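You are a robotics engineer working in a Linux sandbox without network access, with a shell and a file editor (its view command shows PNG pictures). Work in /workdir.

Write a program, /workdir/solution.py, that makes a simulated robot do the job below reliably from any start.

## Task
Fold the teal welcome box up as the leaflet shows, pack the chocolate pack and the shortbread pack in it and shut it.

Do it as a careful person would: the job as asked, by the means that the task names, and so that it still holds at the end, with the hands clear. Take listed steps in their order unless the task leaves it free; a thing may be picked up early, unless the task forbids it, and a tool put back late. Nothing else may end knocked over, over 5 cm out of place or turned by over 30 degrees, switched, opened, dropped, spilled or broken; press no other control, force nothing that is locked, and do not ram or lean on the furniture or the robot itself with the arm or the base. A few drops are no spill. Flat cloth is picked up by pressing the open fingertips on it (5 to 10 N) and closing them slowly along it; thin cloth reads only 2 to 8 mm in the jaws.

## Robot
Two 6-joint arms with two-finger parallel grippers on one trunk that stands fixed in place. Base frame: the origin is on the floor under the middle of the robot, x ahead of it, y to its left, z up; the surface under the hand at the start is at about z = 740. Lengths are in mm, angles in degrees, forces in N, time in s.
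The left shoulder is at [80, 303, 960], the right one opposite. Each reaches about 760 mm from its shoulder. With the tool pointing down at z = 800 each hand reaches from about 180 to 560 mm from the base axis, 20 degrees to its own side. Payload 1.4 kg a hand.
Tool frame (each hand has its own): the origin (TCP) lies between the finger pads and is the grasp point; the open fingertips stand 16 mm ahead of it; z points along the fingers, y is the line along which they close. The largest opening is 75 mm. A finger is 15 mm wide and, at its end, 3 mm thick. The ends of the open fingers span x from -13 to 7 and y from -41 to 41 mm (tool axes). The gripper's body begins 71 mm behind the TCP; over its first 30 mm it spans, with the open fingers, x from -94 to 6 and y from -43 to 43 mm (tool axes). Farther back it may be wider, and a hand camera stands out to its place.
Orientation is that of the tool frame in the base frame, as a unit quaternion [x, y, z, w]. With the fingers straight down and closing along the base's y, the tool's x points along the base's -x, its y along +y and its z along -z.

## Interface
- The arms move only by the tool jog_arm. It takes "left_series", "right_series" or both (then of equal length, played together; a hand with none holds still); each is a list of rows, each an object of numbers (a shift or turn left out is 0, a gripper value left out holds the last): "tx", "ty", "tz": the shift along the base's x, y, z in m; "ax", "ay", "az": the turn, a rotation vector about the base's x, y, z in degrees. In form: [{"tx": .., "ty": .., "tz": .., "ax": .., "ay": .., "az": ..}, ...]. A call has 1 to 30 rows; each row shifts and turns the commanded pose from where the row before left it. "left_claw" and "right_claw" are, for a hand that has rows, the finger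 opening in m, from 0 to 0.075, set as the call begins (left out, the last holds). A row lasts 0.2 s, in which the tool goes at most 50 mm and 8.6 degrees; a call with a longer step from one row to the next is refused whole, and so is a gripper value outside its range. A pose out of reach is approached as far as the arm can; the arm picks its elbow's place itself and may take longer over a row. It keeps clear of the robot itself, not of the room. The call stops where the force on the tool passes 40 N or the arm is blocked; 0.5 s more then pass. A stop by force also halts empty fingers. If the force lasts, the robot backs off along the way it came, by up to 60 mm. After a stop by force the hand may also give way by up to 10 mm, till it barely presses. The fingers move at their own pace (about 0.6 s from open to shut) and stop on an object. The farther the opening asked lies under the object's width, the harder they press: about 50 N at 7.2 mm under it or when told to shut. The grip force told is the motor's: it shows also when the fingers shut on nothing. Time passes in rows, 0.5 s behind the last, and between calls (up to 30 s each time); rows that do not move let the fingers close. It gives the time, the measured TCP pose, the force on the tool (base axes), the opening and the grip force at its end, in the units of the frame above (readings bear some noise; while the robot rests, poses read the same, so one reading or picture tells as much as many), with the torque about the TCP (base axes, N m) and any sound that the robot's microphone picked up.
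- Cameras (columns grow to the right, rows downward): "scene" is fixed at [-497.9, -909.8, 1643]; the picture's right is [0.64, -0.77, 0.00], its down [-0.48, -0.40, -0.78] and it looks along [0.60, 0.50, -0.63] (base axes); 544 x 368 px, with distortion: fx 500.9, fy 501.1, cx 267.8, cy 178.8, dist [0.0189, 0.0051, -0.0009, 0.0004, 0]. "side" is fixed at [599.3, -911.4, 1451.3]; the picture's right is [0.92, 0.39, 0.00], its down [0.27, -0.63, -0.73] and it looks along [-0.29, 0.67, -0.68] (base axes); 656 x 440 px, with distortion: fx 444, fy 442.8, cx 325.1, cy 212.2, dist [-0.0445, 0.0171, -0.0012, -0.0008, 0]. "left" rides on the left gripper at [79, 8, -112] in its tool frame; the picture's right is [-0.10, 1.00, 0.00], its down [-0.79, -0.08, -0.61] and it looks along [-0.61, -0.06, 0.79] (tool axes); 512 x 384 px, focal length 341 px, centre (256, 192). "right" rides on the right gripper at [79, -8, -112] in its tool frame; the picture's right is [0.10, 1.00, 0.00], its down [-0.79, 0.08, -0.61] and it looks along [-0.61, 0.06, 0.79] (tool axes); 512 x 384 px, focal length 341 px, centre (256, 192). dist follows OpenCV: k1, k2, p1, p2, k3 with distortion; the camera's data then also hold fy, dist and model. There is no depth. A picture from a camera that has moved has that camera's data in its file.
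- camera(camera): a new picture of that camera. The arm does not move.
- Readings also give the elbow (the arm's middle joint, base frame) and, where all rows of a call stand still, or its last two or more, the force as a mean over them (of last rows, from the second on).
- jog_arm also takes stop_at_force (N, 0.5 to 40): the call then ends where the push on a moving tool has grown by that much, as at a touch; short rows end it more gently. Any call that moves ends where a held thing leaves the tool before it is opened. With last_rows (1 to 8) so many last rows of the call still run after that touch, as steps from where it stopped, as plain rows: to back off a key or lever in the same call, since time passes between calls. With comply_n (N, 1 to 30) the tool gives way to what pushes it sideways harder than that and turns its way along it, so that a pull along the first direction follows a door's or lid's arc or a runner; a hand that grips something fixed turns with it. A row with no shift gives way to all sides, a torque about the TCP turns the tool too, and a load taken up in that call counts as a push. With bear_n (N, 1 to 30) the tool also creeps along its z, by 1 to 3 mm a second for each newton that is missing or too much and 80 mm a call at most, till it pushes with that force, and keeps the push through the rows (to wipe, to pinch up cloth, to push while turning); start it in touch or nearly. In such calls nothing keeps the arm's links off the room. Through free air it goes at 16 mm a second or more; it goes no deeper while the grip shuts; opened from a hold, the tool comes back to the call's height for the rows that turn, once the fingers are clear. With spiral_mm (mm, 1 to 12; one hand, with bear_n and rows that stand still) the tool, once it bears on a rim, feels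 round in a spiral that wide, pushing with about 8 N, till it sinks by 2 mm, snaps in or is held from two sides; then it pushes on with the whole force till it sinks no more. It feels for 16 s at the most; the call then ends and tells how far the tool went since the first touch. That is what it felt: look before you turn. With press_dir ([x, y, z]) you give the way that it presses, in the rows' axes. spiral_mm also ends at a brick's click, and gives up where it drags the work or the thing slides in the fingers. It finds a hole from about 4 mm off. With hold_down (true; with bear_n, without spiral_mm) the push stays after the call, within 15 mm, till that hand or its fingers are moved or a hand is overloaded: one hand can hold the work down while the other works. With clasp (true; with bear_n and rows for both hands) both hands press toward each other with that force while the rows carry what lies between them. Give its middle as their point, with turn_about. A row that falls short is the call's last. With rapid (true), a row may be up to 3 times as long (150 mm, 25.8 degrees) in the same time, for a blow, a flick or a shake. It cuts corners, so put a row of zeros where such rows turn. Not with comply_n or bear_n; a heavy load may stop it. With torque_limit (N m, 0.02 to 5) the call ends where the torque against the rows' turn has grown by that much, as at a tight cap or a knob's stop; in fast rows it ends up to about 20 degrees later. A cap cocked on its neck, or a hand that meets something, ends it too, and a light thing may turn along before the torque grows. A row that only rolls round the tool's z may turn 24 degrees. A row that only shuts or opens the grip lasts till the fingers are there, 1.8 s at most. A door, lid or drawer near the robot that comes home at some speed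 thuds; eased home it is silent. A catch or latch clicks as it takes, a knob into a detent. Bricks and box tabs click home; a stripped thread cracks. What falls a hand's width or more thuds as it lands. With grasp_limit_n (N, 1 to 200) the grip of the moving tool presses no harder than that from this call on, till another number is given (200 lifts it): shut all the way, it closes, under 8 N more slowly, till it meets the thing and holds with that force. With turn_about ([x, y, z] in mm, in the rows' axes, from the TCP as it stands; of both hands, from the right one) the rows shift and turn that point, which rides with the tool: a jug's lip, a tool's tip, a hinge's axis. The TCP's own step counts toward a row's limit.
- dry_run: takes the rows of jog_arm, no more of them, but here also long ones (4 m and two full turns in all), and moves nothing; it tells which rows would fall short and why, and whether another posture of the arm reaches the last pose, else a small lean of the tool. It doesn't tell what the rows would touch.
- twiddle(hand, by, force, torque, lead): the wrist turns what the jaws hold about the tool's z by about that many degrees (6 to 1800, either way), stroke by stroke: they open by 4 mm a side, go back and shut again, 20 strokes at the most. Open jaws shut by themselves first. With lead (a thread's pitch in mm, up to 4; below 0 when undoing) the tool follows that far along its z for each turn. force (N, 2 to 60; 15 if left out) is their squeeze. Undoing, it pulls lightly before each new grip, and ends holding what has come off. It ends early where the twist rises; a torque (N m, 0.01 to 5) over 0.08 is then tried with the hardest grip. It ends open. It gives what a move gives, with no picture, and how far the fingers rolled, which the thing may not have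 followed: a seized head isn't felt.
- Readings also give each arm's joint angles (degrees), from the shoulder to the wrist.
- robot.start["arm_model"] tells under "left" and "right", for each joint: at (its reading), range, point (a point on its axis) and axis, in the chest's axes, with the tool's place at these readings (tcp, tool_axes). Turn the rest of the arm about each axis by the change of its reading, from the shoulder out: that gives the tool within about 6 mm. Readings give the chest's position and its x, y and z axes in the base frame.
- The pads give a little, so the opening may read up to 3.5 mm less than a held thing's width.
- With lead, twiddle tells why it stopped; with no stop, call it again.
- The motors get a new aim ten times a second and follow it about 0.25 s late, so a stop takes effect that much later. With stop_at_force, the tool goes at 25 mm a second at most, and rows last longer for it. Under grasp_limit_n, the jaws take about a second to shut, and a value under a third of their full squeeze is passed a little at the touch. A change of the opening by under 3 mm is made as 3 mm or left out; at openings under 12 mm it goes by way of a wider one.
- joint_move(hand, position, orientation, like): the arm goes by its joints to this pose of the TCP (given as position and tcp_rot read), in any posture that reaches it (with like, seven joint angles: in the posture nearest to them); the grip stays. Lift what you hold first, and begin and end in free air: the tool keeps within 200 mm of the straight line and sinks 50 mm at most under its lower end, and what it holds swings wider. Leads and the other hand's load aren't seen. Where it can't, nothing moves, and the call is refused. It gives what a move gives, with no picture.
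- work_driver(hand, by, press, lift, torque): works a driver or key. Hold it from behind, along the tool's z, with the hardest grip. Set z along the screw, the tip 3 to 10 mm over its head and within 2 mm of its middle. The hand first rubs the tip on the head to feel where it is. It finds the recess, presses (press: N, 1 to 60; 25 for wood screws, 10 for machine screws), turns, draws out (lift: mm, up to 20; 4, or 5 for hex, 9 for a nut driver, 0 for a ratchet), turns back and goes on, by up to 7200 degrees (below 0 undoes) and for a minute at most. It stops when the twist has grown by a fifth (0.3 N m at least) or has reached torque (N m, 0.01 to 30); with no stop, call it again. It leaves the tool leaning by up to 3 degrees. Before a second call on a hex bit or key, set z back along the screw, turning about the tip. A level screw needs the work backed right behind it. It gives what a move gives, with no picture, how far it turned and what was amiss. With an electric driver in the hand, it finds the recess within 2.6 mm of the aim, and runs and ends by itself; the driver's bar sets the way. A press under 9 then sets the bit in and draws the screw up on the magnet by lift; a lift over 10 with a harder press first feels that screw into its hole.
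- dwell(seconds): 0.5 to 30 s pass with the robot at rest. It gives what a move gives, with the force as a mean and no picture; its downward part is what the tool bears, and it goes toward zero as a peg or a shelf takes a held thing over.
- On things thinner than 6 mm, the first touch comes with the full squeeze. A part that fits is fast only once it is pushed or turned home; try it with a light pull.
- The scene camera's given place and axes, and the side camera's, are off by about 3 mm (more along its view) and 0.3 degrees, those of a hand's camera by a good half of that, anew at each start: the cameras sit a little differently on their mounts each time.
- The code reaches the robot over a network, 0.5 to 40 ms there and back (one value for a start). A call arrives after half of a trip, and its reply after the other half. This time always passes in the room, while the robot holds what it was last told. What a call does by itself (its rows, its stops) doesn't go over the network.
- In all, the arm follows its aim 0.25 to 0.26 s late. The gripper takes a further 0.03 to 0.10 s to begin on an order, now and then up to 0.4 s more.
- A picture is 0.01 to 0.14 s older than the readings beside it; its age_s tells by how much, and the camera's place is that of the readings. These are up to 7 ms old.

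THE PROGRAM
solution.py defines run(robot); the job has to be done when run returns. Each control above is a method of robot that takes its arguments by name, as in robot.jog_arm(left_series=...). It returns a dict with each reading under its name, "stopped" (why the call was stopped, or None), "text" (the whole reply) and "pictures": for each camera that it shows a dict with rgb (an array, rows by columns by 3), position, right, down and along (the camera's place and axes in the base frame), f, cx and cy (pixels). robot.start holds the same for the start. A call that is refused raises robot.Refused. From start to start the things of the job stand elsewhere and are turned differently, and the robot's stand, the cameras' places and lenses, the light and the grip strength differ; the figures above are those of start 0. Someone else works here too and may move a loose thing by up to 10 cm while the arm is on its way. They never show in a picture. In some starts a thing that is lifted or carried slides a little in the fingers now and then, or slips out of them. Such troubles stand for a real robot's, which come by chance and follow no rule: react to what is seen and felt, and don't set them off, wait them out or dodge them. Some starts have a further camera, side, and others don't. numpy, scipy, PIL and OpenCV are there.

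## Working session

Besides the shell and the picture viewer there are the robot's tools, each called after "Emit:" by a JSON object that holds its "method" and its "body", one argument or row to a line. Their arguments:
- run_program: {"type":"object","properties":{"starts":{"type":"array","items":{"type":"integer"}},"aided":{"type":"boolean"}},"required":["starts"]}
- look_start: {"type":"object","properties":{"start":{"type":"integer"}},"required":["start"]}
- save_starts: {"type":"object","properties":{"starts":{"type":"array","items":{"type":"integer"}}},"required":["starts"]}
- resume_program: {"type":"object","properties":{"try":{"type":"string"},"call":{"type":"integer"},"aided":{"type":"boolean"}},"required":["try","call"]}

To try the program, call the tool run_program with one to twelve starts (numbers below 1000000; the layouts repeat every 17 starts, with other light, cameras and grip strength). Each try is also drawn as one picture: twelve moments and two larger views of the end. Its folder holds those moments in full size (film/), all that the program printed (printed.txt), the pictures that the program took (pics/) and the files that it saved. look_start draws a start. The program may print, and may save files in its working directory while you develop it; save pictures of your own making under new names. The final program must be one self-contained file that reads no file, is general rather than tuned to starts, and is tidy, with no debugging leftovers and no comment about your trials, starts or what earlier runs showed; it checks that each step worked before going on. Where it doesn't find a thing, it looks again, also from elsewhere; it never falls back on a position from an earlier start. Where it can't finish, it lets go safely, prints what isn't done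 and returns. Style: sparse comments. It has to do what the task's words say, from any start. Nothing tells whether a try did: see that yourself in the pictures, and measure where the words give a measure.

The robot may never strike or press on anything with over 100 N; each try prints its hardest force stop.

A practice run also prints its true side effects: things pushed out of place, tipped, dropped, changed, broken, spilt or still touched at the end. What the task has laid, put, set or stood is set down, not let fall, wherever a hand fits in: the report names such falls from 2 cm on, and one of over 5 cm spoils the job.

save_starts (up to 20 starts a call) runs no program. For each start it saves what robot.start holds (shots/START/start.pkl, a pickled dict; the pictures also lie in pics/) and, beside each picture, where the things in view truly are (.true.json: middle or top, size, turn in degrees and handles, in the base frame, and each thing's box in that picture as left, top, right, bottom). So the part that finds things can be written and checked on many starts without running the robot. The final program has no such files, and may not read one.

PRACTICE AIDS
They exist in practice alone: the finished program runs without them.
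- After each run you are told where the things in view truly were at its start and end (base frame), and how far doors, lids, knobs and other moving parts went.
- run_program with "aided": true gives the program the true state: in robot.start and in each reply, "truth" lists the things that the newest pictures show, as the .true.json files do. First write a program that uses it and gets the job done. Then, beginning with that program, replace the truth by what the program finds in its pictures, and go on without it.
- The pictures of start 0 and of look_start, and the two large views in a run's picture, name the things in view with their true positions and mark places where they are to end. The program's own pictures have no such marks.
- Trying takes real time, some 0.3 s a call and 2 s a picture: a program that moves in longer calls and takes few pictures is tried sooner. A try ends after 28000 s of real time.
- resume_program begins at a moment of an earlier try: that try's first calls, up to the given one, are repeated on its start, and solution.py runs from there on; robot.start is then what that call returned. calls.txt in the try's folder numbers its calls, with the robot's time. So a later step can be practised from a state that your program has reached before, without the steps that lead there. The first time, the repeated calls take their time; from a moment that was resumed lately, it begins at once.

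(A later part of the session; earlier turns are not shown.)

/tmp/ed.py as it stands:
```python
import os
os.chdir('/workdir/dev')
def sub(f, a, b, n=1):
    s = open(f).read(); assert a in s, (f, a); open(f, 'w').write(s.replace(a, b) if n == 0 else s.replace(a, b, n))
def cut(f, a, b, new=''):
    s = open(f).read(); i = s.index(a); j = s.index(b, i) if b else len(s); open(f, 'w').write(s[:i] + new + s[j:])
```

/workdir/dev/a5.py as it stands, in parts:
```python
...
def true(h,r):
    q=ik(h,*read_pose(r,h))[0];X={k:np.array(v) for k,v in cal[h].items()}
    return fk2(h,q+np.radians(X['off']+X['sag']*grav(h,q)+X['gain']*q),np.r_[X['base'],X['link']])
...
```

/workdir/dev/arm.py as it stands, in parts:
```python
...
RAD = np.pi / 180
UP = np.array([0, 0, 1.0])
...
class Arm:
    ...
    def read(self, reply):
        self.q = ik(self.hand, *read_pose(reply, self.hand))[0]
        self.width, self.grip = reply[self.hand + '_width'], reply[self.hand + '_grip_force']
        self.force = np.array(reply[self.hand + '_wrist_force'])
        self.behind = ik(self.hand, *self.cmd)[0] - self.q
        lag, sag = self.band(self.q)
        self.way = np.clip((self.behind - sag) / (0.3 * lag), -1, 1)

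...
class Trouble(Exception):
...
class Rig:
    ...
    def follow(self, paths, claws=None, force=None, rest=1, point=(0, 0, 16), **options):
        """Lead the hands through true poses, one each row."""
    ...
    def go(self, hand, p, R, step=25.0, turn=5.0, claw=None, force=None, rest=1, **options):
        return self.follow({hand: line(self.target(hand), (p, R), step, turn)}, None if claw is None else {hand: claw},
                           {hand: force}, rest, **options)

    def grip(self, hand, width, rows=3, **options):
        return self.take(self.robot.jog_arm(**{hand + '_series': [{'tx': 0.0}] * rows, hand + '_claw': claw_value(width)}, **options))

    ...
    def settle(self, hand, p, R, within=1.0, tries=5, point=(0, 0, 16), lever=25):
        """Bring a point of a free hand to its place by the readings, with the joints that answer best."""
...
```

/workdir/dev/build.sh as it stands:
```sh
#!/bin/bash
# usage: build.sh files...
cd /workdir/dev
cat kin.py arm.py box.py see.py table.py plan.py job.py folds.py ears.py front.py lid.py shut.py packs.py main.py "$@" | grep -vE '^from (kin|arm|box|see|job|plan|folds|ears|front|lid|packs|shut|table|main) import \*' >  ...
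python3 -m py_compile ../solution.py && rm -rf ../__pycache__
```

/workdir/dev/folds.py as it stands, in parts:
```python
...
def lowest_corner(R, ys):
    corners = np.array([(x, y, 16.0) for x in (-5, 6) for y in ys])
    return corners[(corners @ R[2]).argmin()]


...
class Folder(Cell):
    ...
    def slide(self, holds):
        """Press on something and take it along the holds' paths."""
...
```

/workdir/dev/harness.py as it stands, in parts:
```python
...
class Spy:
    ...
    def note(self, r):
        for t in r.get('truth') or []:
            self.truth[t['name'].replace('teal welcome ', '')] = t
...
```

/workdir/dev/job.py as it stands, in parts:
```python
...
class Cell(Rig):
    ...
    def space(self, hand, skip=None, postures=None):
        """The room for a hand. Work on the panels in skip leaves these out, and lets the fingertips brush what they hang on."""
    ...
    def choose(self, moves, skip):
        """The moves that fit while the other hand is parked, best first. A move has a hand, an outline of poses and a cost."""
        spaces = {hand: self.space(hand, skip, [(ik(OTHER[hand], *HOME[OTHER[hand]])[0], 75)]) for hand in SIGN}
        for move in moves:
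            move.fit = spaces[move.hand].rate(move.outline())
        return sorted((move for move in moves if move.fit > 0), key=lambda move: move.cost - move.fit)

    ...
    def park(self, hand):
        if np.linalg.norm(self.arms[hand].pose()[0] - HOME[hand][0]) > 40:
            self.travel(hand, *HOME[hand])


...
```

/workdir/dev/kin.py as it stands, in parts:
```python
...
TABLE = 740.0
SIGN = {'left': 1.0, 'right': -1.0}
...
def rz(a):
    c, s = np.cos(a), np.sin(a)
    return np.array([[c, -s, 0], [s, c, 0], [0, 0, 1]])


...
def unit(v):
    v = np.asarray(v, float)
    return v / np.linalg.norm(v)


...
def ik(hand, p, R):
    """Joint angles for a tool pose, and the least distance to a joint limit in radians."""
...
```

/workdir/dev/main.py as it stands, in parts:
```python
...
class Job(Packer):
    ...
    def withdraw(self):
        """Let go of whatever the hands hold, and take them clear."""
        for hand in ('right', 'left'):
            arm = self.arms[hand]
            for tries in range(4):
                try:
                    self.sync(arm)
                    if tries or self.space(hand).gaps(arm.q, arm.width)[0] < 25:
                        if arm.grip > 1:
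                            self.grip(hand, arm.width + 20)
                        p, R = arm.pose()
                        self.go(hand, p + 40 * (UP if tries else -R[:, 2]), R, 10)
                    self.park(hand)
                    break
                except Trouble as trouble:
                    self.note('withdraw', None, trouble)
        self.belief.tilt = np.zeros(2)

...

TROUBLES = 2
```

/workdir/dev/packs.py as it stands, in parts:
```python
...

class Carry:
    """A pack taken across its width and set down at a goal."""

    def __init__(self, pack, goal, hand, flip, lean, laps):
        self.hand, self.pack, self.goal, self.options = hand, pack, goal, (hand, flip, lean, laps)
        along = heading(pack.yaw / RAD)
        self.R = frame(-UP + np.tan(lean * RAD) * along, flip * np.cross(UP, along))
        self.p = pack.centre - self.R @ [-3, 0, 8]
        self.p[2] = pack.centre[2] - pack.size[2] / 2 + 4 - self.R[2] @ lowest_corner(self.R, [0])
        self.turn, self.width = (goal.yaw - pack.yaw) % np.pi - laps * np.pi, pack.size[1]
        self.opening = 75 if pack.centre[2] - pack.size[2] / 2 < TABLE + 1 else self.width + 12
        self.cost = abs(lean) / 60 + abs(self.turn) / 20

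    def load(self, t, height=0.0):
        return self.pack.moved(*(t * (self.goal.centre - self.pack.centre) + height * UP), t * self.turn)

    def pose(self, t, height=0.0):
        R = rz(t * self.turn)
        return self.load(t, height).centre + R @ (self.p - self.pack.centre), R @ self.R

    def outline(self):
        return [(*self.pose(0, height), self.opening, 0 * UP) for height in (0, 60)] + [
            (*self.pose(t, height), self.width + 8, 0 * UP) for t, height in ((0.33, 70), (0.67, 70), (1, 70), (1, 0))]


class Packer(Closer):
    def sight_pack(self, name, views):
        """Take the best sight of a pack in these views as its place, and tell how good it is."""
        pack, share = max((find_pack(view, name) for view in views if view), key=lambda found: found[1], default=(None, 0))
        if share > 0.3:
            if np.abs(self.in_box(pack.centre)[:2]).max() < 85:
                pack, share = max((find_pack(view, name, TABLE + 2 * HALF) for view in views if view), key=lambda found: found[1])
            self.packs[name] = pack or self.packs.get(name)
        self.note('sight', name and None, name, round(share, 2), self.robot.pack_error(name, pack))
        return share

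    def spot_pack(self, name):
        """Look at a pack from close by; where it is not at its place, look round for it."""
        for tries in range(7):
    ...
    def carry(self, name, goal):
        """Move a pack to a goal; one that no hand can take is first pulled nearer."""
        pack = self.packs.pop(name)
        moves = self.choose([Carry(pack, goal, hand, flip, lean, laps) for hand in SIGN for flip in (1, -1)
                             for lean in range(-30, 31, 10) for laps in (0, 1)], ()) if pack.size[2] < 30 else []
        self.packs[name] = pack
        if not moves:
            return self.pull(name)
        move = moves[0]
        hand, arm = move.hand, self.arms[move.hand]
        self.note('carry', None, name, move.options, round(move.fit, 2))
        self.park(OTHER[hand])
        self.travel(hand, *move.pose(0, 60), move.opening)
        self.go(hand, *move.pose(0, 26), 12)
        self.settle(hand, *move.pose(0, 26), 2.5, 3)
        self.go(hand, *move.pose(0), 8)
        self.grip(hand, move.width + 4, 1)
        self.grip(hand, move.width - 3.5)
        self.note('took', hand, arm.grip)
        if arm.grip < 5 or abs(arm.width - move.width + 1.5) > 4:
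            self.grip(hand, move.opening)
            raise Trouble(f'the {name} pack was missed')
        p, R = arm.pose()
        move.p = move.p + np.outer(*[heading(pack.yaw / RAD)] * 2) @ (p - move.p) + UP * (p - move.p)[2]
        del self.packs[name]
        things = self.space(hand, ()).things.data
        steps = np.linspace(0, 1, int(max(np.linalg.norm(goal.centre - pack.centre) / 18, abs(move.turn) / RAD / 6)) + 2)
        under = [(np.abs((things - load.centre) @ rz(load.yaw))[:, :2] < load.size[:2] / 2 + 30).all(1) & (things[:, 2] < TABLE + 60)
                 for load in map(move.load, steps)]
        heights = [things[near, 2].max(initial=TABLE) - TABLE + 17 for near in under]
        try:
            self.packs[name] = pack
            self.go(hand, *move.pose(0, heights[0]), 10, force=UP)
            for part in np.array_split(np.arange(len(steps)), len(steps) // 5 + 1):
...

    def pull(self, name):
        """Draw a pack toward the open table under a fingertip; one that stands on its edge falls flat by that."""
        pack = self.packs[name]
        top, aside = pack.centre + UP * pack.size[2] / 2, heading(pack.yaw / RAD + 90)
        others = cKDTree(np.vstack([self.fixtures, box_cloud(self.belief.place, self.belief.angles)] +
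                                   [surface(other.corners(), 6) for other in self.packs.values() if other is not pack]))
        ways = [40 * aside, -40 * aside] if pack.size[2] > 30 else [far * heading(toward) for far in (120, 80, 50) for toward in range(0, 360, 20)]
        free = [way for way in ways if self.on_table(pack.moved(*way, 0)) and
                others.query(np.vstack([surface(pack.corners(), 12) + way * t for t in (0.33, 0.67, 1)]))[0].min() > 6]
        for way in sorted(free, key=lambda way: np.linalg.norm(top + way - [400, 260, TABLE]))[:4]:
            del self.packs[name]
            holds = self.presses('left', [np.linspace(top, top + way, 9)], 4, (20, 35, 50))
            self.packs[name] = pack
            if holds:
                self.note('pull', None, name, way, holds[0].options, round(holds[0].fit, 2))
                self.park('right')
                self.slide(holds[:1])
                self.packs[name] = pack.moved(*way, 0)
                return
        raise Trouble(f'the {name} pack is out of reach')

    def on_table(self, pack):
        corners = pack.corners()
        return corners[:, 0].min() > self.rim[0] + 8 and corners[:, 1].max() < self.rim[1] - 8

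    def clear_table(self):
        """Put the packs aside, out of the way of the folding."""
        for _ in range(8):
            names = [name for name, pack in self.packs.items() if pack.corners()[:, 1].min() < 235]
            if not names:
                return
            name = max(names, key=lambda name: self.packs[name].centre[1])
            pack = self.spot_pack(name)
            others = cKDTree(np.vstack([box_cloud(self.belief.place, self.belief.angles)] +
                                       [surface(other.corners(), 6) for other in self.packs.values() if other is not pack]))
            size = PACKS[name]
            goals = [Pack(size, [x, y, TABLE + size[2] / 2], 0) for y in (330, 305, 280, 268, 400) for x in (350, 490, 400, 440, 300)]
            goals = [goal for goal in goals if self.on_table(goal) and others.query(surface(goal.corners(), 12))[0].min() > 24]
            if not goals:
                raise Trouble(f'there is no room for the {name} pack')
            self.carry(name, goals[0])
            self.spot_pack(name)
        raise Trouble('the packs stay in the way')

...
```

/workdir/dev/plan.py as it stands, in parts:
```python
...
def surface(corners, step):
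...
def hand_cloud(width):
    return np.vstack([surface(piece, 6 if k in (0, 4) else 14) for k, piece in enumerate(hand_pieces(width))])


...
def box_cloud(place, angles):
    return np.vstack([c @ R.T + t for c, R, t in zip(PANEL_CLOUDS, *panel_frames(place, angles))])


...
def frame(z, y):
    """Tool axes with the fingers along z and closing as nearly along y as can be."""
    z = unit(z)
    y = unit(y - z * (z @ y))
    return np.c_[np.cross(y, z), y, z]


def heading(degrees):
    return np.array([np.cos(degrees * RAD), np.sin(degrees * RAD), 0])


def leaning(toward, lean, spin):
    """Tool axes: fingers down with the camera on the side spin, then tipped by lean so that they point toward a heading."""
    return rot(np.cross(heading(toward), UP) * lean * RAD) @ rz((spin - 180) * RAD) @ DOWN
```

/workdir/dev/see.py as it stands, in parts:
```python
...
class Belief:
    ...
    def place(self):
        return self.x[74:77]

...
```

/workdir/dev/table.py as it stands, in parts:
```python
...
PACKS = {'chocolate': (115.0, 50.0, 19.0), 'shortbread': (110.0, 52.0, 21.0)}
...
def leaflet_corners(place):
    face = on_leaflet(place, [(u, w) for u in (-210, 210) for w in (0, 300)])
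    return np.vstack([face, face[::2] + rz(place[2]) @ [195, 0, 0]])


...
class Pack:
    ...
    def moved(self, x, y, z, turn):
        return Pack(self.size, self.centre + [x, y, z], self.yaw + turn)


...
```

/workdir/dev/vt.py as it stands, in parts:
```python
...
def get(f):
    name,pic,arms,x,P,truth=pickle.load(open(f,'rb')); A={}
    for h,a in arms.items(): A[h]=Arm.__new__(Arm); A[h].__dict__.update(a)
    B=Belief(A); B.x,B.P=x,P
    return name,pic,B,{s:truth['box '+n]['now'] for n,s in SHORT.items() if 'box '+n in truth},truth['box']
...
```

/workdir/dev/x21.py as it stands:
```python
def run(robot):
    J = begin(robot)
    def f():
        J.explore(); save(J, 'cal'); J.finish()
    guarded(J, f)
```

```bash
cd /workdir/dev; sed -n 225,400p see.py; cat ../runs/068_start4/log.txt | cut -c1-220 | tail -30
```

```text
    def doubt(self, name):
        k = 77 + CREASES.index(name)
        return np.sqrt(self.P[k, k]) / RAD

    def loosen(self, mm=0.0, turn=0.0, creases=0.0):
        self.P[self.BOX, self.BOX] += np.diag(np.r_[mm, mm, turn * RAD, creases * RAD * (self.angles > 0.1)] ** 2)

    def expect(self, name, degrees, spread):
        k = 77 + CREASES.index(name)
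        self.x[k], self.P[k], self.P[:, k] = degrees * RAD, 0, 0
        self.P[k, k] = (spread * RAD) ** 2

    def assume(self, state):
        """Expect the box in a state that a hand should have left it in."""
        self.place[:] = state[:3]
        for name, now, angle in zip(CREASES, self.angles.copy(), state[3:]):
            if abs(angle - now) > 1e-3:
                self.expect(name, angle / RAD, 8)

    def camera(self, name, picture, values):
        if name in self.arms:
            return self.arms[name].camera(values)
        return picture['position'] + values[:3], rot(values[3:]) @ camera_axes(picture)

    def view(self, name, picture):
        view = View(picture, *self.camera(name, picture, self.x[self.SLOT[name]]))
        view.hide_arms(self.arms, name if name in self.arms else None)
        view.level = teal_level(view)
        return view

    def sensitivity(self, name, picture):
        """How the camera's pose, the box's place and the creases follow from the state."""
        slot = self.SLOT[name]
        C0, R0 = self.camera(name, picture, self.x[slot])
        A = np.zeros((9 + len(CREASES), len(self.x)))
        A[6:, self.BOX] = np.eye(3 + len(CREASES))
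        for k in range(slot.start, slot.stop):
            values = self.x[slot].copy()
            values[k - slot.start] += 1e-4
            C, R = self.camera(name, picture, values)
            D = R @ R0.T
            A[:6, k] = np.r_[C - C0, D[2, 1], D[0, 2], D[1, 0]] * 1e4
        return A

    def update(self, name, picture, free=None, scores=None):
        """Fit the model to a picture and return the share of its edges that was found. The crease free may
        stand at any angle; how well each of SWEEP fits is added to scores."""
        sight = Sight(self, name, picture)
        y = np.zeros(len(sight.S))
        if sight.vague > 1.5 * RAD:
            turn_camera_onto_box(sight.view, self.place, self.angles)
            y[3:6] = rotvec(sight.view.R @ sight.R.T)
        skip = MOVED_BY[:, CREASES.index(free)] if free else np.zeros(len(NAMES), bool)
        fit = sight.fit(y, skip)
        for far in (40, 140):
            if fit.share < 0.82 and sight.vague < 1.5 * RAD:
                fit = max(fit, sight.refit(far, skip), key=lambda f: f.merit)
        sight.anew = fit.anew
        if free and fit.share > 0.5:
            total, k = scores + sight.sweep(fit.y, free), 9 + CREASES.index(free)
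            fit.y[k] = SWEEP[total.argmax()] * RAD - self.angles[k - 9]
            fit = sight.fit(fit.y, skip & False, (5, 3, 2.5), [k], 4 * RAD)
            if fit.share > SURE:
                scores[:] = total
        sight.view.marks = fit
        if fit.share > SURE:
            for k, (value, spread) in fit.anew.items():
                j = self.BOX.start + k - 6
                self.x[j], self.P[j], self.P[:, j] = self.x[j] + value, 0, 0
                self.P[j, j] = spread ** 2
            K = self.P @ sight.A.T @ np.linalg.inv(fit.S)
            self.x += K @ (fit.y - fit.mean)
            self.P -= K @ (fit.S - fit.after) @ K.T
            self.P = (self.P + self.P.T) / 2
            for hand, arm in self.arms.items():
                arm.cal = self.x[self.SLOT[hand]].copy()
        return sight.view, fit.share


SWEEP = np.arange(-6, 153, 3.0)
SURE = 0.72


class Sight:
    """One picture against the belief. The unknowns are the changes of the camera's pose, the box's place and the creases."""

    def __init__(self, belief, name, picture):
        self.view, self.box, self.A = belief.view(name, picture), belief.x[belief.BOX].copy(), belief.sensitivity(name, picture)
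        for pack in belief.packs.values():
            self.view.fill(self.view.hidden, pack.corners(3), hull=True)
        self.C, self.R, self.S = self.view.C, self.view.R, self.A @ belief.P @ self.A.T
        self.vague, self.anew = np.sqrt(np.trace(self.S[3:6, 3:6])), {}
        shift, turn = (0.6 + 150 * self.vague ** 2, 0.12 * RAD + 0.3 * self.vague ** 2) if name in SIGN else (0.2, 0.02 * RAD)
        self.S[:6, :6] += np.diag(np.repeat([shift, turn], 3) ** 2)

    def edges(self, y):
        self.view.C, self.view.R = self.C + y[:3], rot(y[3:6]) @ self.R
        return visible_edges(self.view, self.box[:3] + y[6:9], self.box[3:] + y[9:])

    def fit(self, y, skip, limits=(22, 16, 11, 7, 5, 3, 2.5), anew=(), spread=0.0):
        """Unknowns listed in anew forget what was believed and begin at y."""
        fit = SimpleNamespace(y=y.copy(), mean=np.zeros(len(y)), S=self.S.copy(), share=0.0, merit=0.0,
                              anew={**self.anew, **{k: (y[k], s) for k, s in zip(anew, np.ones(len(anew)) * spread)}})
        for k, (value, sd) in fit.anew.items():
            fit.mean[k], fit.S[k], fit.S[:, k] = value, 0, 0
            fit.S[k, k] = sd ** 2
        prior = np.linalg.inv(fit.S)
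        for limit in limits:
            uv, n, J, panel = self.edges(fit.y)
            uv, n, J = (a[~skip[panel]] for a in (uv, n, J))
            if len(uv) < 10:
                fit.share = fit.merit = 0.0
                break
            reach = np.clip(3.5 * np.sqrt(((J @ fit.S) * J).sum(1)), 2.5, limit)
            offset, found = find_edges(self.view, uv, n, reach)
            move = np.zeros(len(y))
            for _ in range(3):
                weight = found / (1 + ((offset - J @ move) / (0.25 * reach)) ** 2) / (0.6 + 0.1 * reach) ** 2
                fit.after = np.linalg.inv(J.T @ (J * weight[:, None]) + prior)
                move = fit.after @ (J.T @ (weight * offset) - prior @ (fit.y - fit.mean))
            fit.y += move
            fit.uv, fit.good, fit.rest = uv, found & (np.abs(offset - J @ move) < 1.2), offset - J @ move
            fit.share, fit.merit = fit.good.sum() / max(len(uv), 25), 2 * fit.good.sum() - len(uv) - 15 * bool(fit.anew)
        return fit

    def refit(self, far, skip):
        """Fit as if the box had been moved."""
        y = np.zeros(len(self.S))
        self.view.C, self.view.R = self.C, self.R
        y[6:9] = slide_box_onto_teal(self.view, self.box[:3], self.box[3:], far) - self.box[:3]
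        return self.fit(y, skip, anew=[6, 7, 8], spread=np.array([8, 8, 3 * RAD]))

    def sweep(self, y, name):
        """For each angle of one crease, the edges that are found less those that are missing."""
        k, y, scores = 9 + CREASES.index(name), y.copy(), []
        for angle in SWEEP * RAD:
            y[k] = angle - self.box[k - 6]
            uv, n, J, _ = self.edges(y)
            if len(uv):
                slack = 1.5 + 1.5 * RAD * np.abs(J[:, k])
                offset, found = find_edges(self.view, uv, n, slack + 1)
                scores.append((2 * found / (1 + (offset / slack) ** 4) - 1).sum())
            else:
                scores.append(0)
        return np.array(scores)


GRID_ORIGIN, GRID_STEP, GRID_SHAPE = np.array([-100.0, -900.0]), 4.0, (300, 420)


def table_grid(z=TABLE):
    cells = np.indices(GRID_SHAPE).transpose(1, 2, 0) * GRID_STEP + GRID_ORIGIN
    return np.concatenate([cells, np.full(GRID_SHAPE + (1,), z)], -1)


def find_blank(views):
    """Place of the flat blank from pictures of the table, and the share of it that shows teal."""
    votes = np.zeros(GRID_SHAPE, np.float32)
    for view in views:
        uv, depth = view.project(table_grid())
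        seen = view.inside(uv, depth) & (sample(view.hidden, uv) == 0)
        votes += seen * np.where(sample(view.teal, uv) > view.level, 1, -1)
    votes = np.pad(np.clip(votes, -1, 1), 90)
    best = (-np.inf, None, 1)
    for yaw in np.arange(0, 360, 3) * RAD:
        model = np.zeros((181, 181), np.float32)
        for outline in OUTLINES:
            cv2.fillPoly(model, [np.int32(((outline @ rz(yaw).T)[:, 1::-1] / GRID_STEP + 90) * 8)], 1, shift=3)
        area = model.sum()
        model -= 0.5 * (cv2.dilate(model, np.ones((9, 9), np.uint8)) - model)
        _, value, _, at = cv2.minMaxLoc(cv2.matchTemplate(votes, model, cv2.TM_CCORR))
        if value > best[0]:
            best = (value, np.r_[GRID_ORIGIN + GRID_STEP * np.array(at[::-1]), yaw], area)
    return best[1], best[0] / best[2]
3 found  [ 680.  -357.    -0.2] 0.88 [ 428.  -196.     3.4] 0.95 T 427,-196 y-169 
look 5 left 0.99 [ 430.2 -195.2] 190.4 err  | T 427,-196 y-169 
look 7 left 0.99 [ 430.8 -195.7] 190.5 err  | T 427,-196 y-169 
look 9 left 0.92 [ 430.1 -195.3] 190.7 err  | T 427,-196 y-169 
look 11 left 1.0 [ 430.1 -195.2] 190.8 err  | T 427,-196 y-169 
look 13 left 1.0 [ 430.3 -195.2] 190.7 err  | T 427,-196 y-169 
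look 15 left 0.99 [ 430.2 -195.1] 190.7 err  | T 427,-196 y-169 
look 18 right 0.99 [ 428.3 -196. ] 190.6 err  | T 427,-196 y-169 
look 20 right 1.0 [ 427.  -196.3] 190.5 err  | T 427,-196 y-169 
look 22 right 0.83 [ 426.8 -196. ] 190.4 err  | T 427,-196 y-169 
look 24 right 0.97 [ 426.7 -196.4] 190.4 err  | T 427,-196 y-169 
look 26 right 1.0 [ 426.8 -196.3] 190.4 err  | T 427,-196 y-169 
look 28 right 0.96 [ 426.8 -196.3] 190.4 err  | T 427,-196 y-169 
look 29 scene 0.99 [ 426.5 -203.5] 190.3 err  | T 427,-196 y-169 
38 rim  [264. 404.] T 427,-196 y-169 
38 sight  chocolate 0.44 err [-11.  -3.   0.] 13 true [655.0, 51.0, 749.0] y-86 t0 T 427,-196 y-169 
40 sight  chocolate 0.98 err [ 1. -6.  0.] -0 true [655.0, 51.0, 749.0] y-86 t0 T 427,-196 y-169 
40 sight  shortbread 0.8 err [-0. -4.  0.] 0 true [401.0, 183.0, 750.0] y-120 t0 T 427,-196 y-169 
== checkpoint cal call 40 t 81.7
42 sight  shortbread 0.97 err [ 1. -4.  0.] -0 true [401.0, 183.0, 750.0] y-120 t0 T 427,-196 y-169 
42 carry  shortbread ('left', 1, 0, 1) 1 T 427,-196 y-169 
47 took tip [ -43.  -378.1    4.6] w 51.3 18.7 T 427,-196 y-169 
53 carried tip [ -17.6 -539.5   12.5] w 51.3 19.0 T 427,-196 y-169 
58 sight  shortbread 0.98 err [ 1. -4.  0.] -0 true [347.0, 335.0, 750.0] y-180 t0 T 427,-196 y-169 
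60 sight  chocolate 0.98 err [-0. -7.  0.] -1 true [655.0, 51.0, 749.0] y-86 t0 T 427,-196 y-169 
60 pull  chocolate [-91.9  77.1   0. ] ('left', 0, 50, 180) 1 T 427,-196 y-169 
   ! 64 jog_arm stopped in row 8 (left hand): the force on the tool passed its limit at 40 N (the readings are from after the stop); the commanded pose is now the measured one
END stopped in row 8 (left hand): the force on the tool passed its limit at 40 N (the readings are from after the stop)
cpu 10 calls 64 time 124.0
```

```bash
cd /workdir/dev; cat kin.py | sed -n 1,92p; cat > /tmp/r1.py <<'E'
import sys, glob, json; sys.path.insert(0,'/workdir/dev')
from packs import *
for S in range(17):
    T = {t['name']: t for f in glob.glob(f'/workdir/shots/{S}/pics/*.true.json') for t in json.load(open(f))['things']}
    print(S, [(n[:4], np.round(T[n+' pack']['centre'][:2]).astype(int).tolist(), round(T[n+' pack']['yaw'])) for n in PACKS])
for lean in (0,10,20,30,40,50,60,70):
    r=max(r for r in range(300,900,5) if ik('left', np.array([60+r,300,745.])-leaning(0,lean,180)@[0,0,16], leaning(0,lean,180))[1]>8*RAD)
    print(lean, r)
E
python3 /tmp/r1.py
```

```text
import numpy as np
import cv2
from scipy.spatial.transform import Rotation as Rot

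TABLE = 740.0
SIGN = {'left': 1.0, 'right': -1.0}
Q_LO = np.radians([-148, -88, -88, -88, -88, -118])
Q_HI = np.radians([148, 118, 85, 88, 88, 118])
TOOL0 = np.array([[0, 0, 1], [0, 1, 0], [-1, 0, 0.0]])
DOWN = np.diag([-1.0, 1, -1])


def rx(a):
    c, s = np.cos(a), np.sin(a)
    return np.array([[1, 0, 0], [0, c, -s], [0, s, c]])


def ry(a):
    c, s = np.cos(a), np.sin(a)
    return np.array([[c, 0, s], [0, 1, 0], [-s, 0, c]])


def rz(a):
    c, s = np.cos(a), np.sin(a)
    return np.array([[c, -s, 0], [s, c, 0], [0, 0, 1]])


def rot(v):
    return cv2.Rodrigues(np.asarray(v, float))[0]


def rotvec(R):
    return Rot.from_matrix(R).as_rotvec()


def unit(v):
    v = np.asarray(v, float)
    return v / np.linalg.norm(v)


def chain(hand, q):
    """Joint origins, joint axes and the tool pose for six joint angles."""
    p0 = np.array([60.0, 300 * SIGN[hand], 960])
    R0 = rz(q[0])
    p1 = p0 + 20 * R0[:, 0]
    R1 = R0 @ ry(q[1])
    p2 = p1 + 264 * R1[:, 2]
    R2 = R1 @ ry(q[2])
    p3 = p2 + R2 @ [245, 0, 60]
    R3 = R2 @ ry(q[3])
    p4 = p3 + 74 * R3[:, 0]
    R4 = R3 @ rz(q[4])
    R5 = R4 @ rx(q[5])
    axes = np.array([R0[:, 2], R0[:, 1], R0[:, 1], R0[:, 1], R3[:, 2], R4[:, 0]])
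    return np.array([p0, p1, p2, p3, p4, p4]), axes, p4 + R5 @ [166.3, 0, -44], R5 @ TOOL0


def fk(hand, q):
    return chain(hand, q)[2:]


def ik(hand, p, R):
    """Joint angles for a tool pose, and the least distance to a joint limit in radians."""
    w = p - 44 * R[:, 0] - 166.3 * R[:, 2] - [60, 300 * SIGN[hand], 960]
    q0 = np.arctan2(w[1], w[0])
    B = rz(q0).T
    w, M = B @ w, B @ R @ TOOL0.T
    q4 = np.arcsin(np.clip(M[1, 0], -1, 1))
    pitch = np.arctan2(-M[2, 0], M[0, 0])
    if pitch < -np.pi / 2:
        pitch += 2 * np.pi
    N = (ry(pitch) @ rz(q4)).T @ M
    q5 = np.arctan2(N[2, 1], N[1, 1])
    x, z = w[0] - 20 - 74 * np.cos(pitch), w[2] + 74 * np.sin(pitch)
    a, b, d = 264.0, np.hypot(245, 60), np.hypot(x, z)
    bend = np.arccos(np.clip((d * d - a * a - b * b) / (2 * a * b), -1, 1))
    q1 = np.arctan2(x, z) - np.arctan2(b * np.sin(bend), a + b * np.cos(bend))
    q2 = bend - np.arctan2(245, 60)
    q = np.array([q0, q1, q2, pitch - q1 - q2, q4, q5])
    margin = min((q - Q_LO).min(), (Q_HI - q).min(), (a + b - 4 - d) / 100)
    return q, margin


def read_pose(reply, hand):
    return (np.array(reply[hand + '_position'], float),
            Rot.from_quat(reply[hand + '_tcp_rot']).as_matrix())


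def read_joints(reply, hand):
    j = np.radians(reply[hand + '_joint angles'])
    s = SIGN[hand]
    return np.array([-s * j[0], j[1], j[3] - np.pi / 2, j[4], s * (j[5] - np.pi / 2), -s * j[6]])
0 [('choc', [460, -28], -41), ('shor', [263, 21], -44)]
1 [('choc', [491, 357], 123), ('shor', [310, 301], -127)]
2 [('choc', [610, 145], 57), ('shor', [475, 169], -95)]
3 [('choc', [357, 145], 165), ('shor', [207, 174], 28)]
4 [('choc', [655, 51], -86), ('shor', [401, 183], -120)]
5 [('choc', [496, 297], -41), ('shor', [352, 258], -127)]
6 [('choc', [531, 44], 75), ('shor', [354, 217], -177)]
7 [('choc', [421, 267], 93), ('shor', [294, 238], 8)]
8 [('choc', [506, 180], 103), ('shor', [342, 206], -107)]
9 [('choc', [433, 129], 45), ('shor', [259, 103], 103)]
10 [('choc', [479, 314], 81), ('shor', [265, 203], 0)]
11 [('choc', [594, 50], -170), ('shor', [377, 97], 34)]
12 [('choc', [351, 56], 68), ('shor', [427, 216], 178)]
13 [('choc', [485, 5], 21), ('shor', [347, 136], -162)]
14 [('choc', [430, 10], -146), ('shor', [392, 146], -55)]
15 [('choc', [500, 55], -134), ('shor', [298, 82], -49)]
16 [('choc', [327, -1], -12), ('shor', [451, 173], 132)]
0 470
10 515
20 560
30 605
40 645
50 685
60 715
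70 735
```

```bash
cd /workdir/dev; grep -h "drag\| short" ../runs/068_start{0,12}/log.txt | cut -c1-200; cat > /tmp/r2.py <<'E'
import sys, pickle; sys.path.insert(0,'/workdir/dev')
from packs import *
np.set_printoptions(precision=1, suppress=True)
tr=pickle.load(open('/workdir/runs/068_start4/trace.pkl','rb'))
for n,name,k,r,_ in tr[-5:]:
    if 'left_position' in r: print(n,name,len(k.get('left_series',[])),r['left_position'],r['left_wrist_force'],r['time'])
print(tr[-1][3]['text'][:900])
E
python3 /tmp/r2.py; cat ../runs/068_start4/printed.txt | tail -5; ls ../runs/068_start4
```

```text
40 sight  shortbread 0.99 err [-3.  8.  0.] -1 true [263.0, 21.0, 750.0] y-44 t0 T 335,-311 y161 
42 sight  shortbread 0.99 err [-1.  6.  0.] -1 true [263.0, 21.0, 750.0] y-44 t0 T 335,-311 y161 
42 carry  shortbread ('left', -1, 10, 0) 0.56 T 335,-311 y161 
60 sight  shortbread 0.99 err [-3.  8.  0.] 0 true [353.0, 322.0, 750.0] y0 t0 T 335,-311 y161 
83 drag  1 ('left', -30, 40, 180) ('right', 60, 10, 180) 1 1 T 335,-311 y161 
92  short  [1.7 6.8] [3.3 8.7] T 369,-64 y175 
93  short  [1.3 0.4] [1.  1.8] T 370,-58 y176 
99 drag  1 ('left', 60, 10, 180) ('right', 60, 10, 180) 1 1 T 370,-58 y176 
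106  short  [-6.7 13.4] [ 7.6 11.1] T 369,-44 y177 
107  short  [-3.2  2.9] [2.7 0.8] T 368,-35 y178 
39 sight  shortbread 0.66 err [ 1. 10.  0.] -0 true [427.0, 216.0, 750.0] y178 t0 T 464,-208 y-153 
41 sight  shortbread 0.99 err [2. 9. 0.] -0 true [427.0, 216.0, 750.0] y178 t0 T 464,-208 y-153 
43 sight  shortbread 0.98 err [-1.  9.  0.] -0 true [427.0, 216.0, 750.0] y178 t0 T 464,-208 y-153 
43 carry  shortbread ('left', -1, 0, 0) 1 T 464,-208 y-153 
59 sight  shortbread 0.99 err [-0.  8.  0.] -0 true [350.0, 323.0, 750.0] y-180 t0 T 464,-208 y-153 
79 drag  1 ('left', 30, 25, 90) ('right', 30, 10, 180) 1 1 T 464,-208 y-153 
86  short  [-5.5  6.1] [-33.1   8.8] T 394,-54 y-172 
87  short  [-0.9 -2.8] [-19.4  -1.2] T 387,-45 y-174 
88  short  [-0.1 -6.2] [-5.3 -5.6] T 380,-40 y-176 
89  short  [ 1.3 -7.9] [-0.5 -6.1] T 377,-38 y-177 
61 jog_arm 19 [649.6, 58.4, 803.3] [1.3, -1.6, 3.0] 118.9
62 jog_arm 5 [650.4, 58.2, 776.8] [0.9, -1.1, 3.6] 120.4
63 jog_arm 5 [648.4, 58.9, 770.6] [-2.2, 0.3, 7.6] 121.9
64 jog_arm 13 [603.3, 98.9, 753.3] [-4.0, 2.1, 0.9] 124.0
time: 124.0
left_position: [603.3, 98.9, 753.3]
left_tcp_rot: [0.176, 0.893, -0.081, 0.405]
left_wrist_force: [-4.0, 2.1, 0.9]
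left_torque: [-0.05, -0.14, 0.02]
left_width: 0.0
left_grip_force: 0.0
left_joint angles: [19.9, 55.4, 0.0, 89.4, -13.5, 88.2, -1.6]
left_elbow: [283.0, 219.0, 1110.0]
right_position: [290.7, -397.7, 988.1]
right_tcp_rot: [0.181, 0.974, -0.025, 0.137]
right_wrist_force: [0.6, -0.6, -0.4]
right_torque: [-0.02, 0.0, -0.03]
right_width: 75.1
right_grip_force: 0.0
right_joint angles: [-23.0, -10.0, 0.0, 111.2, 62.7, 89.5, -1.8]
right_elbow: [36.0, -290.0, 1220.0]
left joints allow a turn about the tool's z of: [120.0, -120.0]
chest position: [-0.1, 0.1, 959.9]
chest axes: [[1.0, 0.0, 0.0], [0.0, 1.0, 0.0], [0.0, 0.0, 1.0]]
stops so far: 1, the hardest at 40 N
stopped in row 8 (left hand): the force on the tool passed its limit at 40 N (the readings are from after the
calls.txt
ck_cal.pkl
film
film.png
log.txt
pics
printed.txt
solution.py
trace.pkl
v005.pkl
v007.pkl
v009.pkl
v011.pkl
v013.pkl
v015.pkl
v018.pkl
v020.pkl
v022.pkl
v024.pkl
v026.pkl
v028.pkl
v029.pkl
```

```bash
cd /workdir/dev; cat > /tmp/e.py <<'E'
exec(open('/tmp/ed.py').read())
cut('packs.py', 'class Carry:', 'class Packer', '''class Carry:
    """A pack taken across its width and set down at a goal."""

    def __init__(self, pack, goal, hand, flip, lean, shift, laps):
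        self.hand, self.pack, self.goal, self.options = hand, pack, goal, (hand, flip, lean, shift, laps)
        along = heading(pack.yaw / RAD)
        self.R = frame(-UP + np.tan(lean * RAD) * along, flip * np.cross(UP, along))
        self.p = pack.centre - np.sign(lean) * shift * along - self.R @ [-3, 0, 8]
        self.p[2] = pack.centre[2] - pack.size[2] / 2 + 4 - self.R[2] @ lowest_corner(self.R, [0])
        self.turn, self.width = (goal.yaw - pack.yaw) % np.pi - laps * np.pi, pack.size[1]
        self.opening = 75 if pack.centre[2] - pack.size[2] / 2 < TABLE + 1 else self.width + 12
        self.cost = abs(lean) / 60 + abs(self.turn) / 20 + shift / 40

    def load(self, t, height=0.0):
        return self.pack.moved(*(t * (self.goal.centre - self.pack.centre) + height * UP), t * self.turn)

    def pose(self, t, height=0.0):
        R = rz(t * self.turn)
        return self.load(t, height).centre + R @ (self.p - self.pack.centre), R @ self.R

    def outline(self):
        return [(*self.pose(0, height), self.opening, 0 * UP) for height in (0, 60)] + [
            (*self.pose(t, height), self.width + 8, 0 * UP) for t, height in ((0.33, 70), (0.67, 70), (1, 70), (1, 0))]


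class Rake(Hold):
    """Shut fingertips set behind a pack's long side, which take it along."""

    def __init__(self, cell, pack, way, shift, turn, lean, spin):
        top = pack.centre[2] + pack.size[2] / 2
        side = np.r_[(pack.centre - unit(way) * pack.size[1] / 2 + shift * heading(pack.yaw / RAD))[:2], top - 12]
        super().__init__(cell, 0, 'left', np.linspace(side, side + way, 9), turn, lean, spin)
        fingers = hand_cloud(0) @ self.R.T + self.p
        self.path -= unit(way) * (((fingers[fingers[:, 2] < top + 3] - side) @ unit(way)).max() + 5)
        self.p, self.way, self.cost = self.path[0], way, abs(shift) / 100 + lean / 100


''')
cut('packs.py', '    def pull(self, name):', '    def on_table', '''    def pull(self, name):
        """Rake a pack toward the left hand's reach; one that stands on its edge falls flat by that."""
        pack = self.packs.pop(name)
        aside = heading(pack.yaw / RAD + 90)
        aside *= np.sign(aside @ ([350, 250, TABLE] - pack.centre))
        ways = [far * aside for far in (70, 45, 25) if self.has_room(pack.moved(*(far * aside), 0), 6)][:1]
        rakes = self.choose([Rake(self, pack, way, shift, turn, lean, spin) for way in ways for shift in (-40, -20, 0, 20, 40)
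                             for turn in (-30, 0, 30) for lean in (0, 20, 35, 42, 48) for spin in (90, 180, 270)], ())
        self.packs[name] = pack
        if not rakes:
            raise Trouble(f'the {name} pack is out of reach')
        self.note('pull', None, name, rakes[0].way, rakes[0].options, round(rakes[0].fit, 2), rakes[0].cost)
        self.park('right')
        self.slide(rakes[:1])
        self.packs[name] = pack.moved(*(0.7 * rakes[0].way), 0)

''')
cut('packs.py', '    def on_table', '    def clear_table', '''    def has_room(self, pack, gap):
        """Whether a pack would lie on the table and clear of all else."""
        corners = pack.corners()
        others = cKDTree(np.vstack([self.fixtures, box_cloud(self.belief.place, self.belief.angles)] +
                                   [surface(other.corners(), 6) for other in self.packs.values() if other.size[0] != pack.size[0]]))
        return corners[:, 0].min() > self.rim[0] + 8 and corners[:, 1].max() < self.rim[1] - 8 and others.query(surface(corners, 12))[0].min() > gap

''')
cut('packs.py', '            pack = self.spot_pack(name)\n            others = cK', '            size = PACKS', '            self.spot_pack(name)\n')
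sub('packs.py', 'if self.on_table(goal) and others.query(surface(goal.corners(), 12))[0].min() > 24]', 'if self.has_room(goal, 24)]')
sub('packs.py', '''Carry(pack, goal, hand, flip, lean, laps) for hand in SIGN for flip in (1, -1)
                             for lean in range(-30, 31, 10) for laps in (0, 1)]''', '''Carry(pack, goal, hand, flip, lean, shift, laps) for hand in SIGN for flip in (1, -1)
                             for lean in range(-40, 41, 10) for shift in (0, 28) for laps in (0, 1)]''')
E
python3 /tmp/e.py; cat > /tmp/r3.py <<'E'
import sys, glob, json, pickle; sys.path.insert(0,'/workdir/dev')
from packs import *
np.set_printoptions(precision=1, suppress=True)
class R: pass
rng=np.random.default_rng(0)
for S in range(17):
    r=R(); r.start=pickle.load(open(f'/workdir/shots/{S}/start.pkl','rb'))
    J=Packer(r)
    T = {t['name']: t for f in glob.glob(f'/workdir/shots/{S}/pics/*.true.json') for t in json.load(open(f))['things']}
    b = T['teal welcome box']; J.belief.place[:] = [*b['centre'][:2], b['yaw'] * RAD]
    J.fixtures = surface(leaflet_corners(pickle.load(open('/workdir/dev/leaflets.pkl', 'rb'))[S]), 12)
    J.rim = np.array([270 if S in (1, 2, 4, 5, 8, 11, 12, 16) else 160, 352.])
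    t=T['chocolate pack']; pack=Pack(PACKS['chocolate'], t['centre'], t['yaw']*RAD)
    goal=Pack(pack.size,[490,305,749.5],0)
    moves=J.choose([Carry(pack, goal, hand, flip, lean, shift, laps) for hand in SIGN for flip in (1, -1) for lean in range(-40, 41, 10) for shift in (0, 28) for laps in (0, 1)], ())
    aside = heading(pack.yaw / RAD + 90); aside *= np.sign(aside @ ([350, 250, TABLE] - pack.centre))
    rakes = [] if moves else J.choose([Rake(J, pack, 70*aside, shift, turn, lean, spin) for shift in (-40, -20, 0, 20, 40) for turn in (-30, 0, 30) for lean in (0, 20, 35, 42, 48) for spin in (90, 180, 270)], ())
    print(S, len(moves), moves and (moves[0].options, round(moves[0].fit,2)), len(rakes), [(k.options, round(k.fit,2), round(k.cost-k.options[2]/100,2)) for k in rakes[:3]])
E
python3 /tmp/r3.py
```

```text
0 7 (('left', 1, 20, 0, 0), 1) 0 []
1 12 (('left', -1, 0, 0, 0), 1) 0 []
2 0 [] 92 [(('left', -30, 35, 90), 1, 0.0), (('left', 0, 35, 90), 1, 0.0), (('left', 0, 35, 270), 1, 0.0)]
3 8 (('left', -1, 0, 0, 0), 1) 0 []
4 0 [] 17 [(('left', 0, 48, 90), np.float64(0.94), 0.4), (('left', 0, 48, 270), np.float64(0.72), 0.2), (('left', 0, 48, 270), np.float64(0.88), 0.4)]
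5 10 (('left', 1, 0, 0, 0), 1) 0 []
6 0 [] 133 [(('left', -30, 35, 90), 1, 0.0), (('left', -30, 35, 270), 1, 0.0), (('left', 0, 35, 90), 1, 0.0)]
7 17 (('left', -1, 0, 0, 0), 1) 0 []
8 10 (('left', -1, 0, 0, 0), 1) 0 []
9 13 (('left', 1, 0, 0, 1), 1) 0 []
10 17 (('left', 1, 0, 0, 1), 1) 0 []
11 3 (('left', -1, -40, 0, 1), 1) 0 []
12 14 (('left', -1, 0, 0, 0), 1) 0 []
13 7 (('left', 1, 30, 0, 1), 1) 0 []
14 15 (('left', -1, 0, 0, 1), np.float64(0.96)) 0 []
15 11 (('left', 1, 0, 0, 0), np.float64(0.6)) 0 []
16 5 (('left', 1, 0, 0, 0), 1) 0 []
```

```bash
cd /workdir/runs; for d in 068_start0 068_start4 068_start12; do echo $d; stat -c '%y %n' $d/solution.py $d/v005.pkl $d/v029.pkl $d/trace.pkl $d/film.png | cut -c12-19,36-; tail -1 $d/log.txt; head -3 $d/calls.txt | cut -c1-150; done; ls $d/pics | head -3; nproc; df -h /workdir | tail -1; du -sh /workdir/runs
```

```text
068_start0
23:32:24 068_start0/solution.py
23:35:19 068_start0/trace.pkl
00:00:00 068_start0/film.png
cpu 16 calls 113 time 211.9
1 2.0 s jog_arm
2 4.0 s jog_arm
3 4.0 s camera
068_start4
23:32:24 068_start4/solution.py
23:32:34 068_start4/v005.pkl
23:33:12 068_start4/v029.pkl
23:34:02 068_start4/trace.pkl
00:00:00 068_start4/film.png
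cpu 10 calls 64 time 124.0
1 2.2 s jog_arm
2 2.2 s camera
3 2.2 s camera
068_start12
23:32:24 068_start12/solution.py
23:33:13 068_start12/v029.pkl
23:34:48 068_start12/trace.pkl
00:00:00 068_start12/film.png
cpu 12 calls 96 time 169.3
1 3.0 s jog_arm
2 5.2 s jog_arm
3 5.2 s camera
000_left.json
000_left.png
000_right.json
2
/dev/vda        252G  2.5G   79G   3% /
1017M	/workdir/runsstat: cannot statx '068_start0/v005.pkl': No such file or directory
stat: cannot statx '068_start0/v029.pkl': No such file or directory
stat: cannot statx '068_start12/v005.pkl': No such file or directory
```

```bash
cd /workdir/dev; cat > /tmp/e.py <<'E'
exec(open('/tmp/ed.py').read())
cut('packs.py', '        del self.packs[name]\n        things', '    def pull', '''        if not self.ferry(name, move, 0, 1):
            self.ferry(name, move, 1, 0)
        self.grip(hand, move.width + 8, 2)
        p, R = arm.pose()
        self.go(hand, p + 75 * UP, R, 12)

    def ferry(self, name, move, start, end):
        """Take the held pack low over what lies on its way and set it down; tell whether it came right down."""
        hand = move.hand
        del self.packs[name]
        things = self.space(hand, ()).things.data
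        steps = np.linspace(start, end, int(max(np.linalg.norm(move.goal.centre - move.pack.centre) / 18, abs(move.turn) / RAD / 6)) + 2)
        under = [(np.abs((things - load.centre) @ rz(load.yaw))[:, :2] < load.size[:2] / 2 + 30).all(1) & (things[:, 2] < TABLE + 60)
                 for load in map(move.load, steps)]
        heights = [things[near, 2].max(initial=TABLE) - TABLE + 17 for near in under]
        self.packs[name] = move.load(start)
        self.go(hand, *move.pose(start, heights[0]), 10, force=UP)
        for part in np.array_split(np.arange(len(steps)), len(steps) // 5 + 1):
            self.packs[name] = move.load(steps[part[len(part) // 2]])
            self.follow({hand: [move.pose(steps[k], max(heights[max(k - 1, 0):k + 2])) for k in part]}, force={hand: UP}, rest=0)
        self.packs[name] = move.load(end)
        for height in (heights[-1], 8):
            self.go(hand, *move.pose(end, height), 10, force=UP)
            self.settle(hand, *move.pose(end, height), 2.5, 3)
        self.go(hand, *move.pose(end, -2), 5, force=-UP)
        self.note('carried', hand, self.arms[hand].grip, self.arms[hand].pose()[0][2] - move.pose(end)[0][2])
        return self.arms[hand].pose()[0][2] < move.pose(end, 12)[0][2]

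''')
sub('packs.py', 'return self.pull(name)', 'return self.rake(name)')
sub('packs.py', 'def pull(', 'def rake(')
sub('packs.py', 'is first pulled nearer', 'is first raked nearer')
sub('main.py', '''                    if tries or self.space''', '''                    if arm.grip > 5 and arm.width > 40 and not tries:
                        p, R = arm.pose()
                        self.go(hand, np.r_[p[:2], TABLE + 18], R, 6)
                    if tries or arm.width > 40 and arm.grip > 5 or self.space''')
sub('main.py', 'TROUBLES = 2', 'TROUBLES = 3')
E
python3 /tmp/e.py; ./build.sh harness.py xb.py x21.py; (python3 mock.py 4 & python3 mock.py 7; wait); grep -c . /tmp/mock4/log.txt; grep "TROUBLE\|END\|Error\|arranged\|pull" /tmp/mock{4,7}/log.txt | cut -c1-200
```

```text
7 mock calls 502 sim 797 real 88
4 mock calls 508 sim 813 real 90
190
/tmp/mock4/log.txt:15 pull  chocolate [-69.8  -4.9  -0. ] ('left', 0, 48, 90) 0.94 0.88 
/tmp/mock4/log.txt:21 pull  chocolate [-69.8  -4.9  -0. ] ('left', -30, 42, 90) 1 0.42 
```

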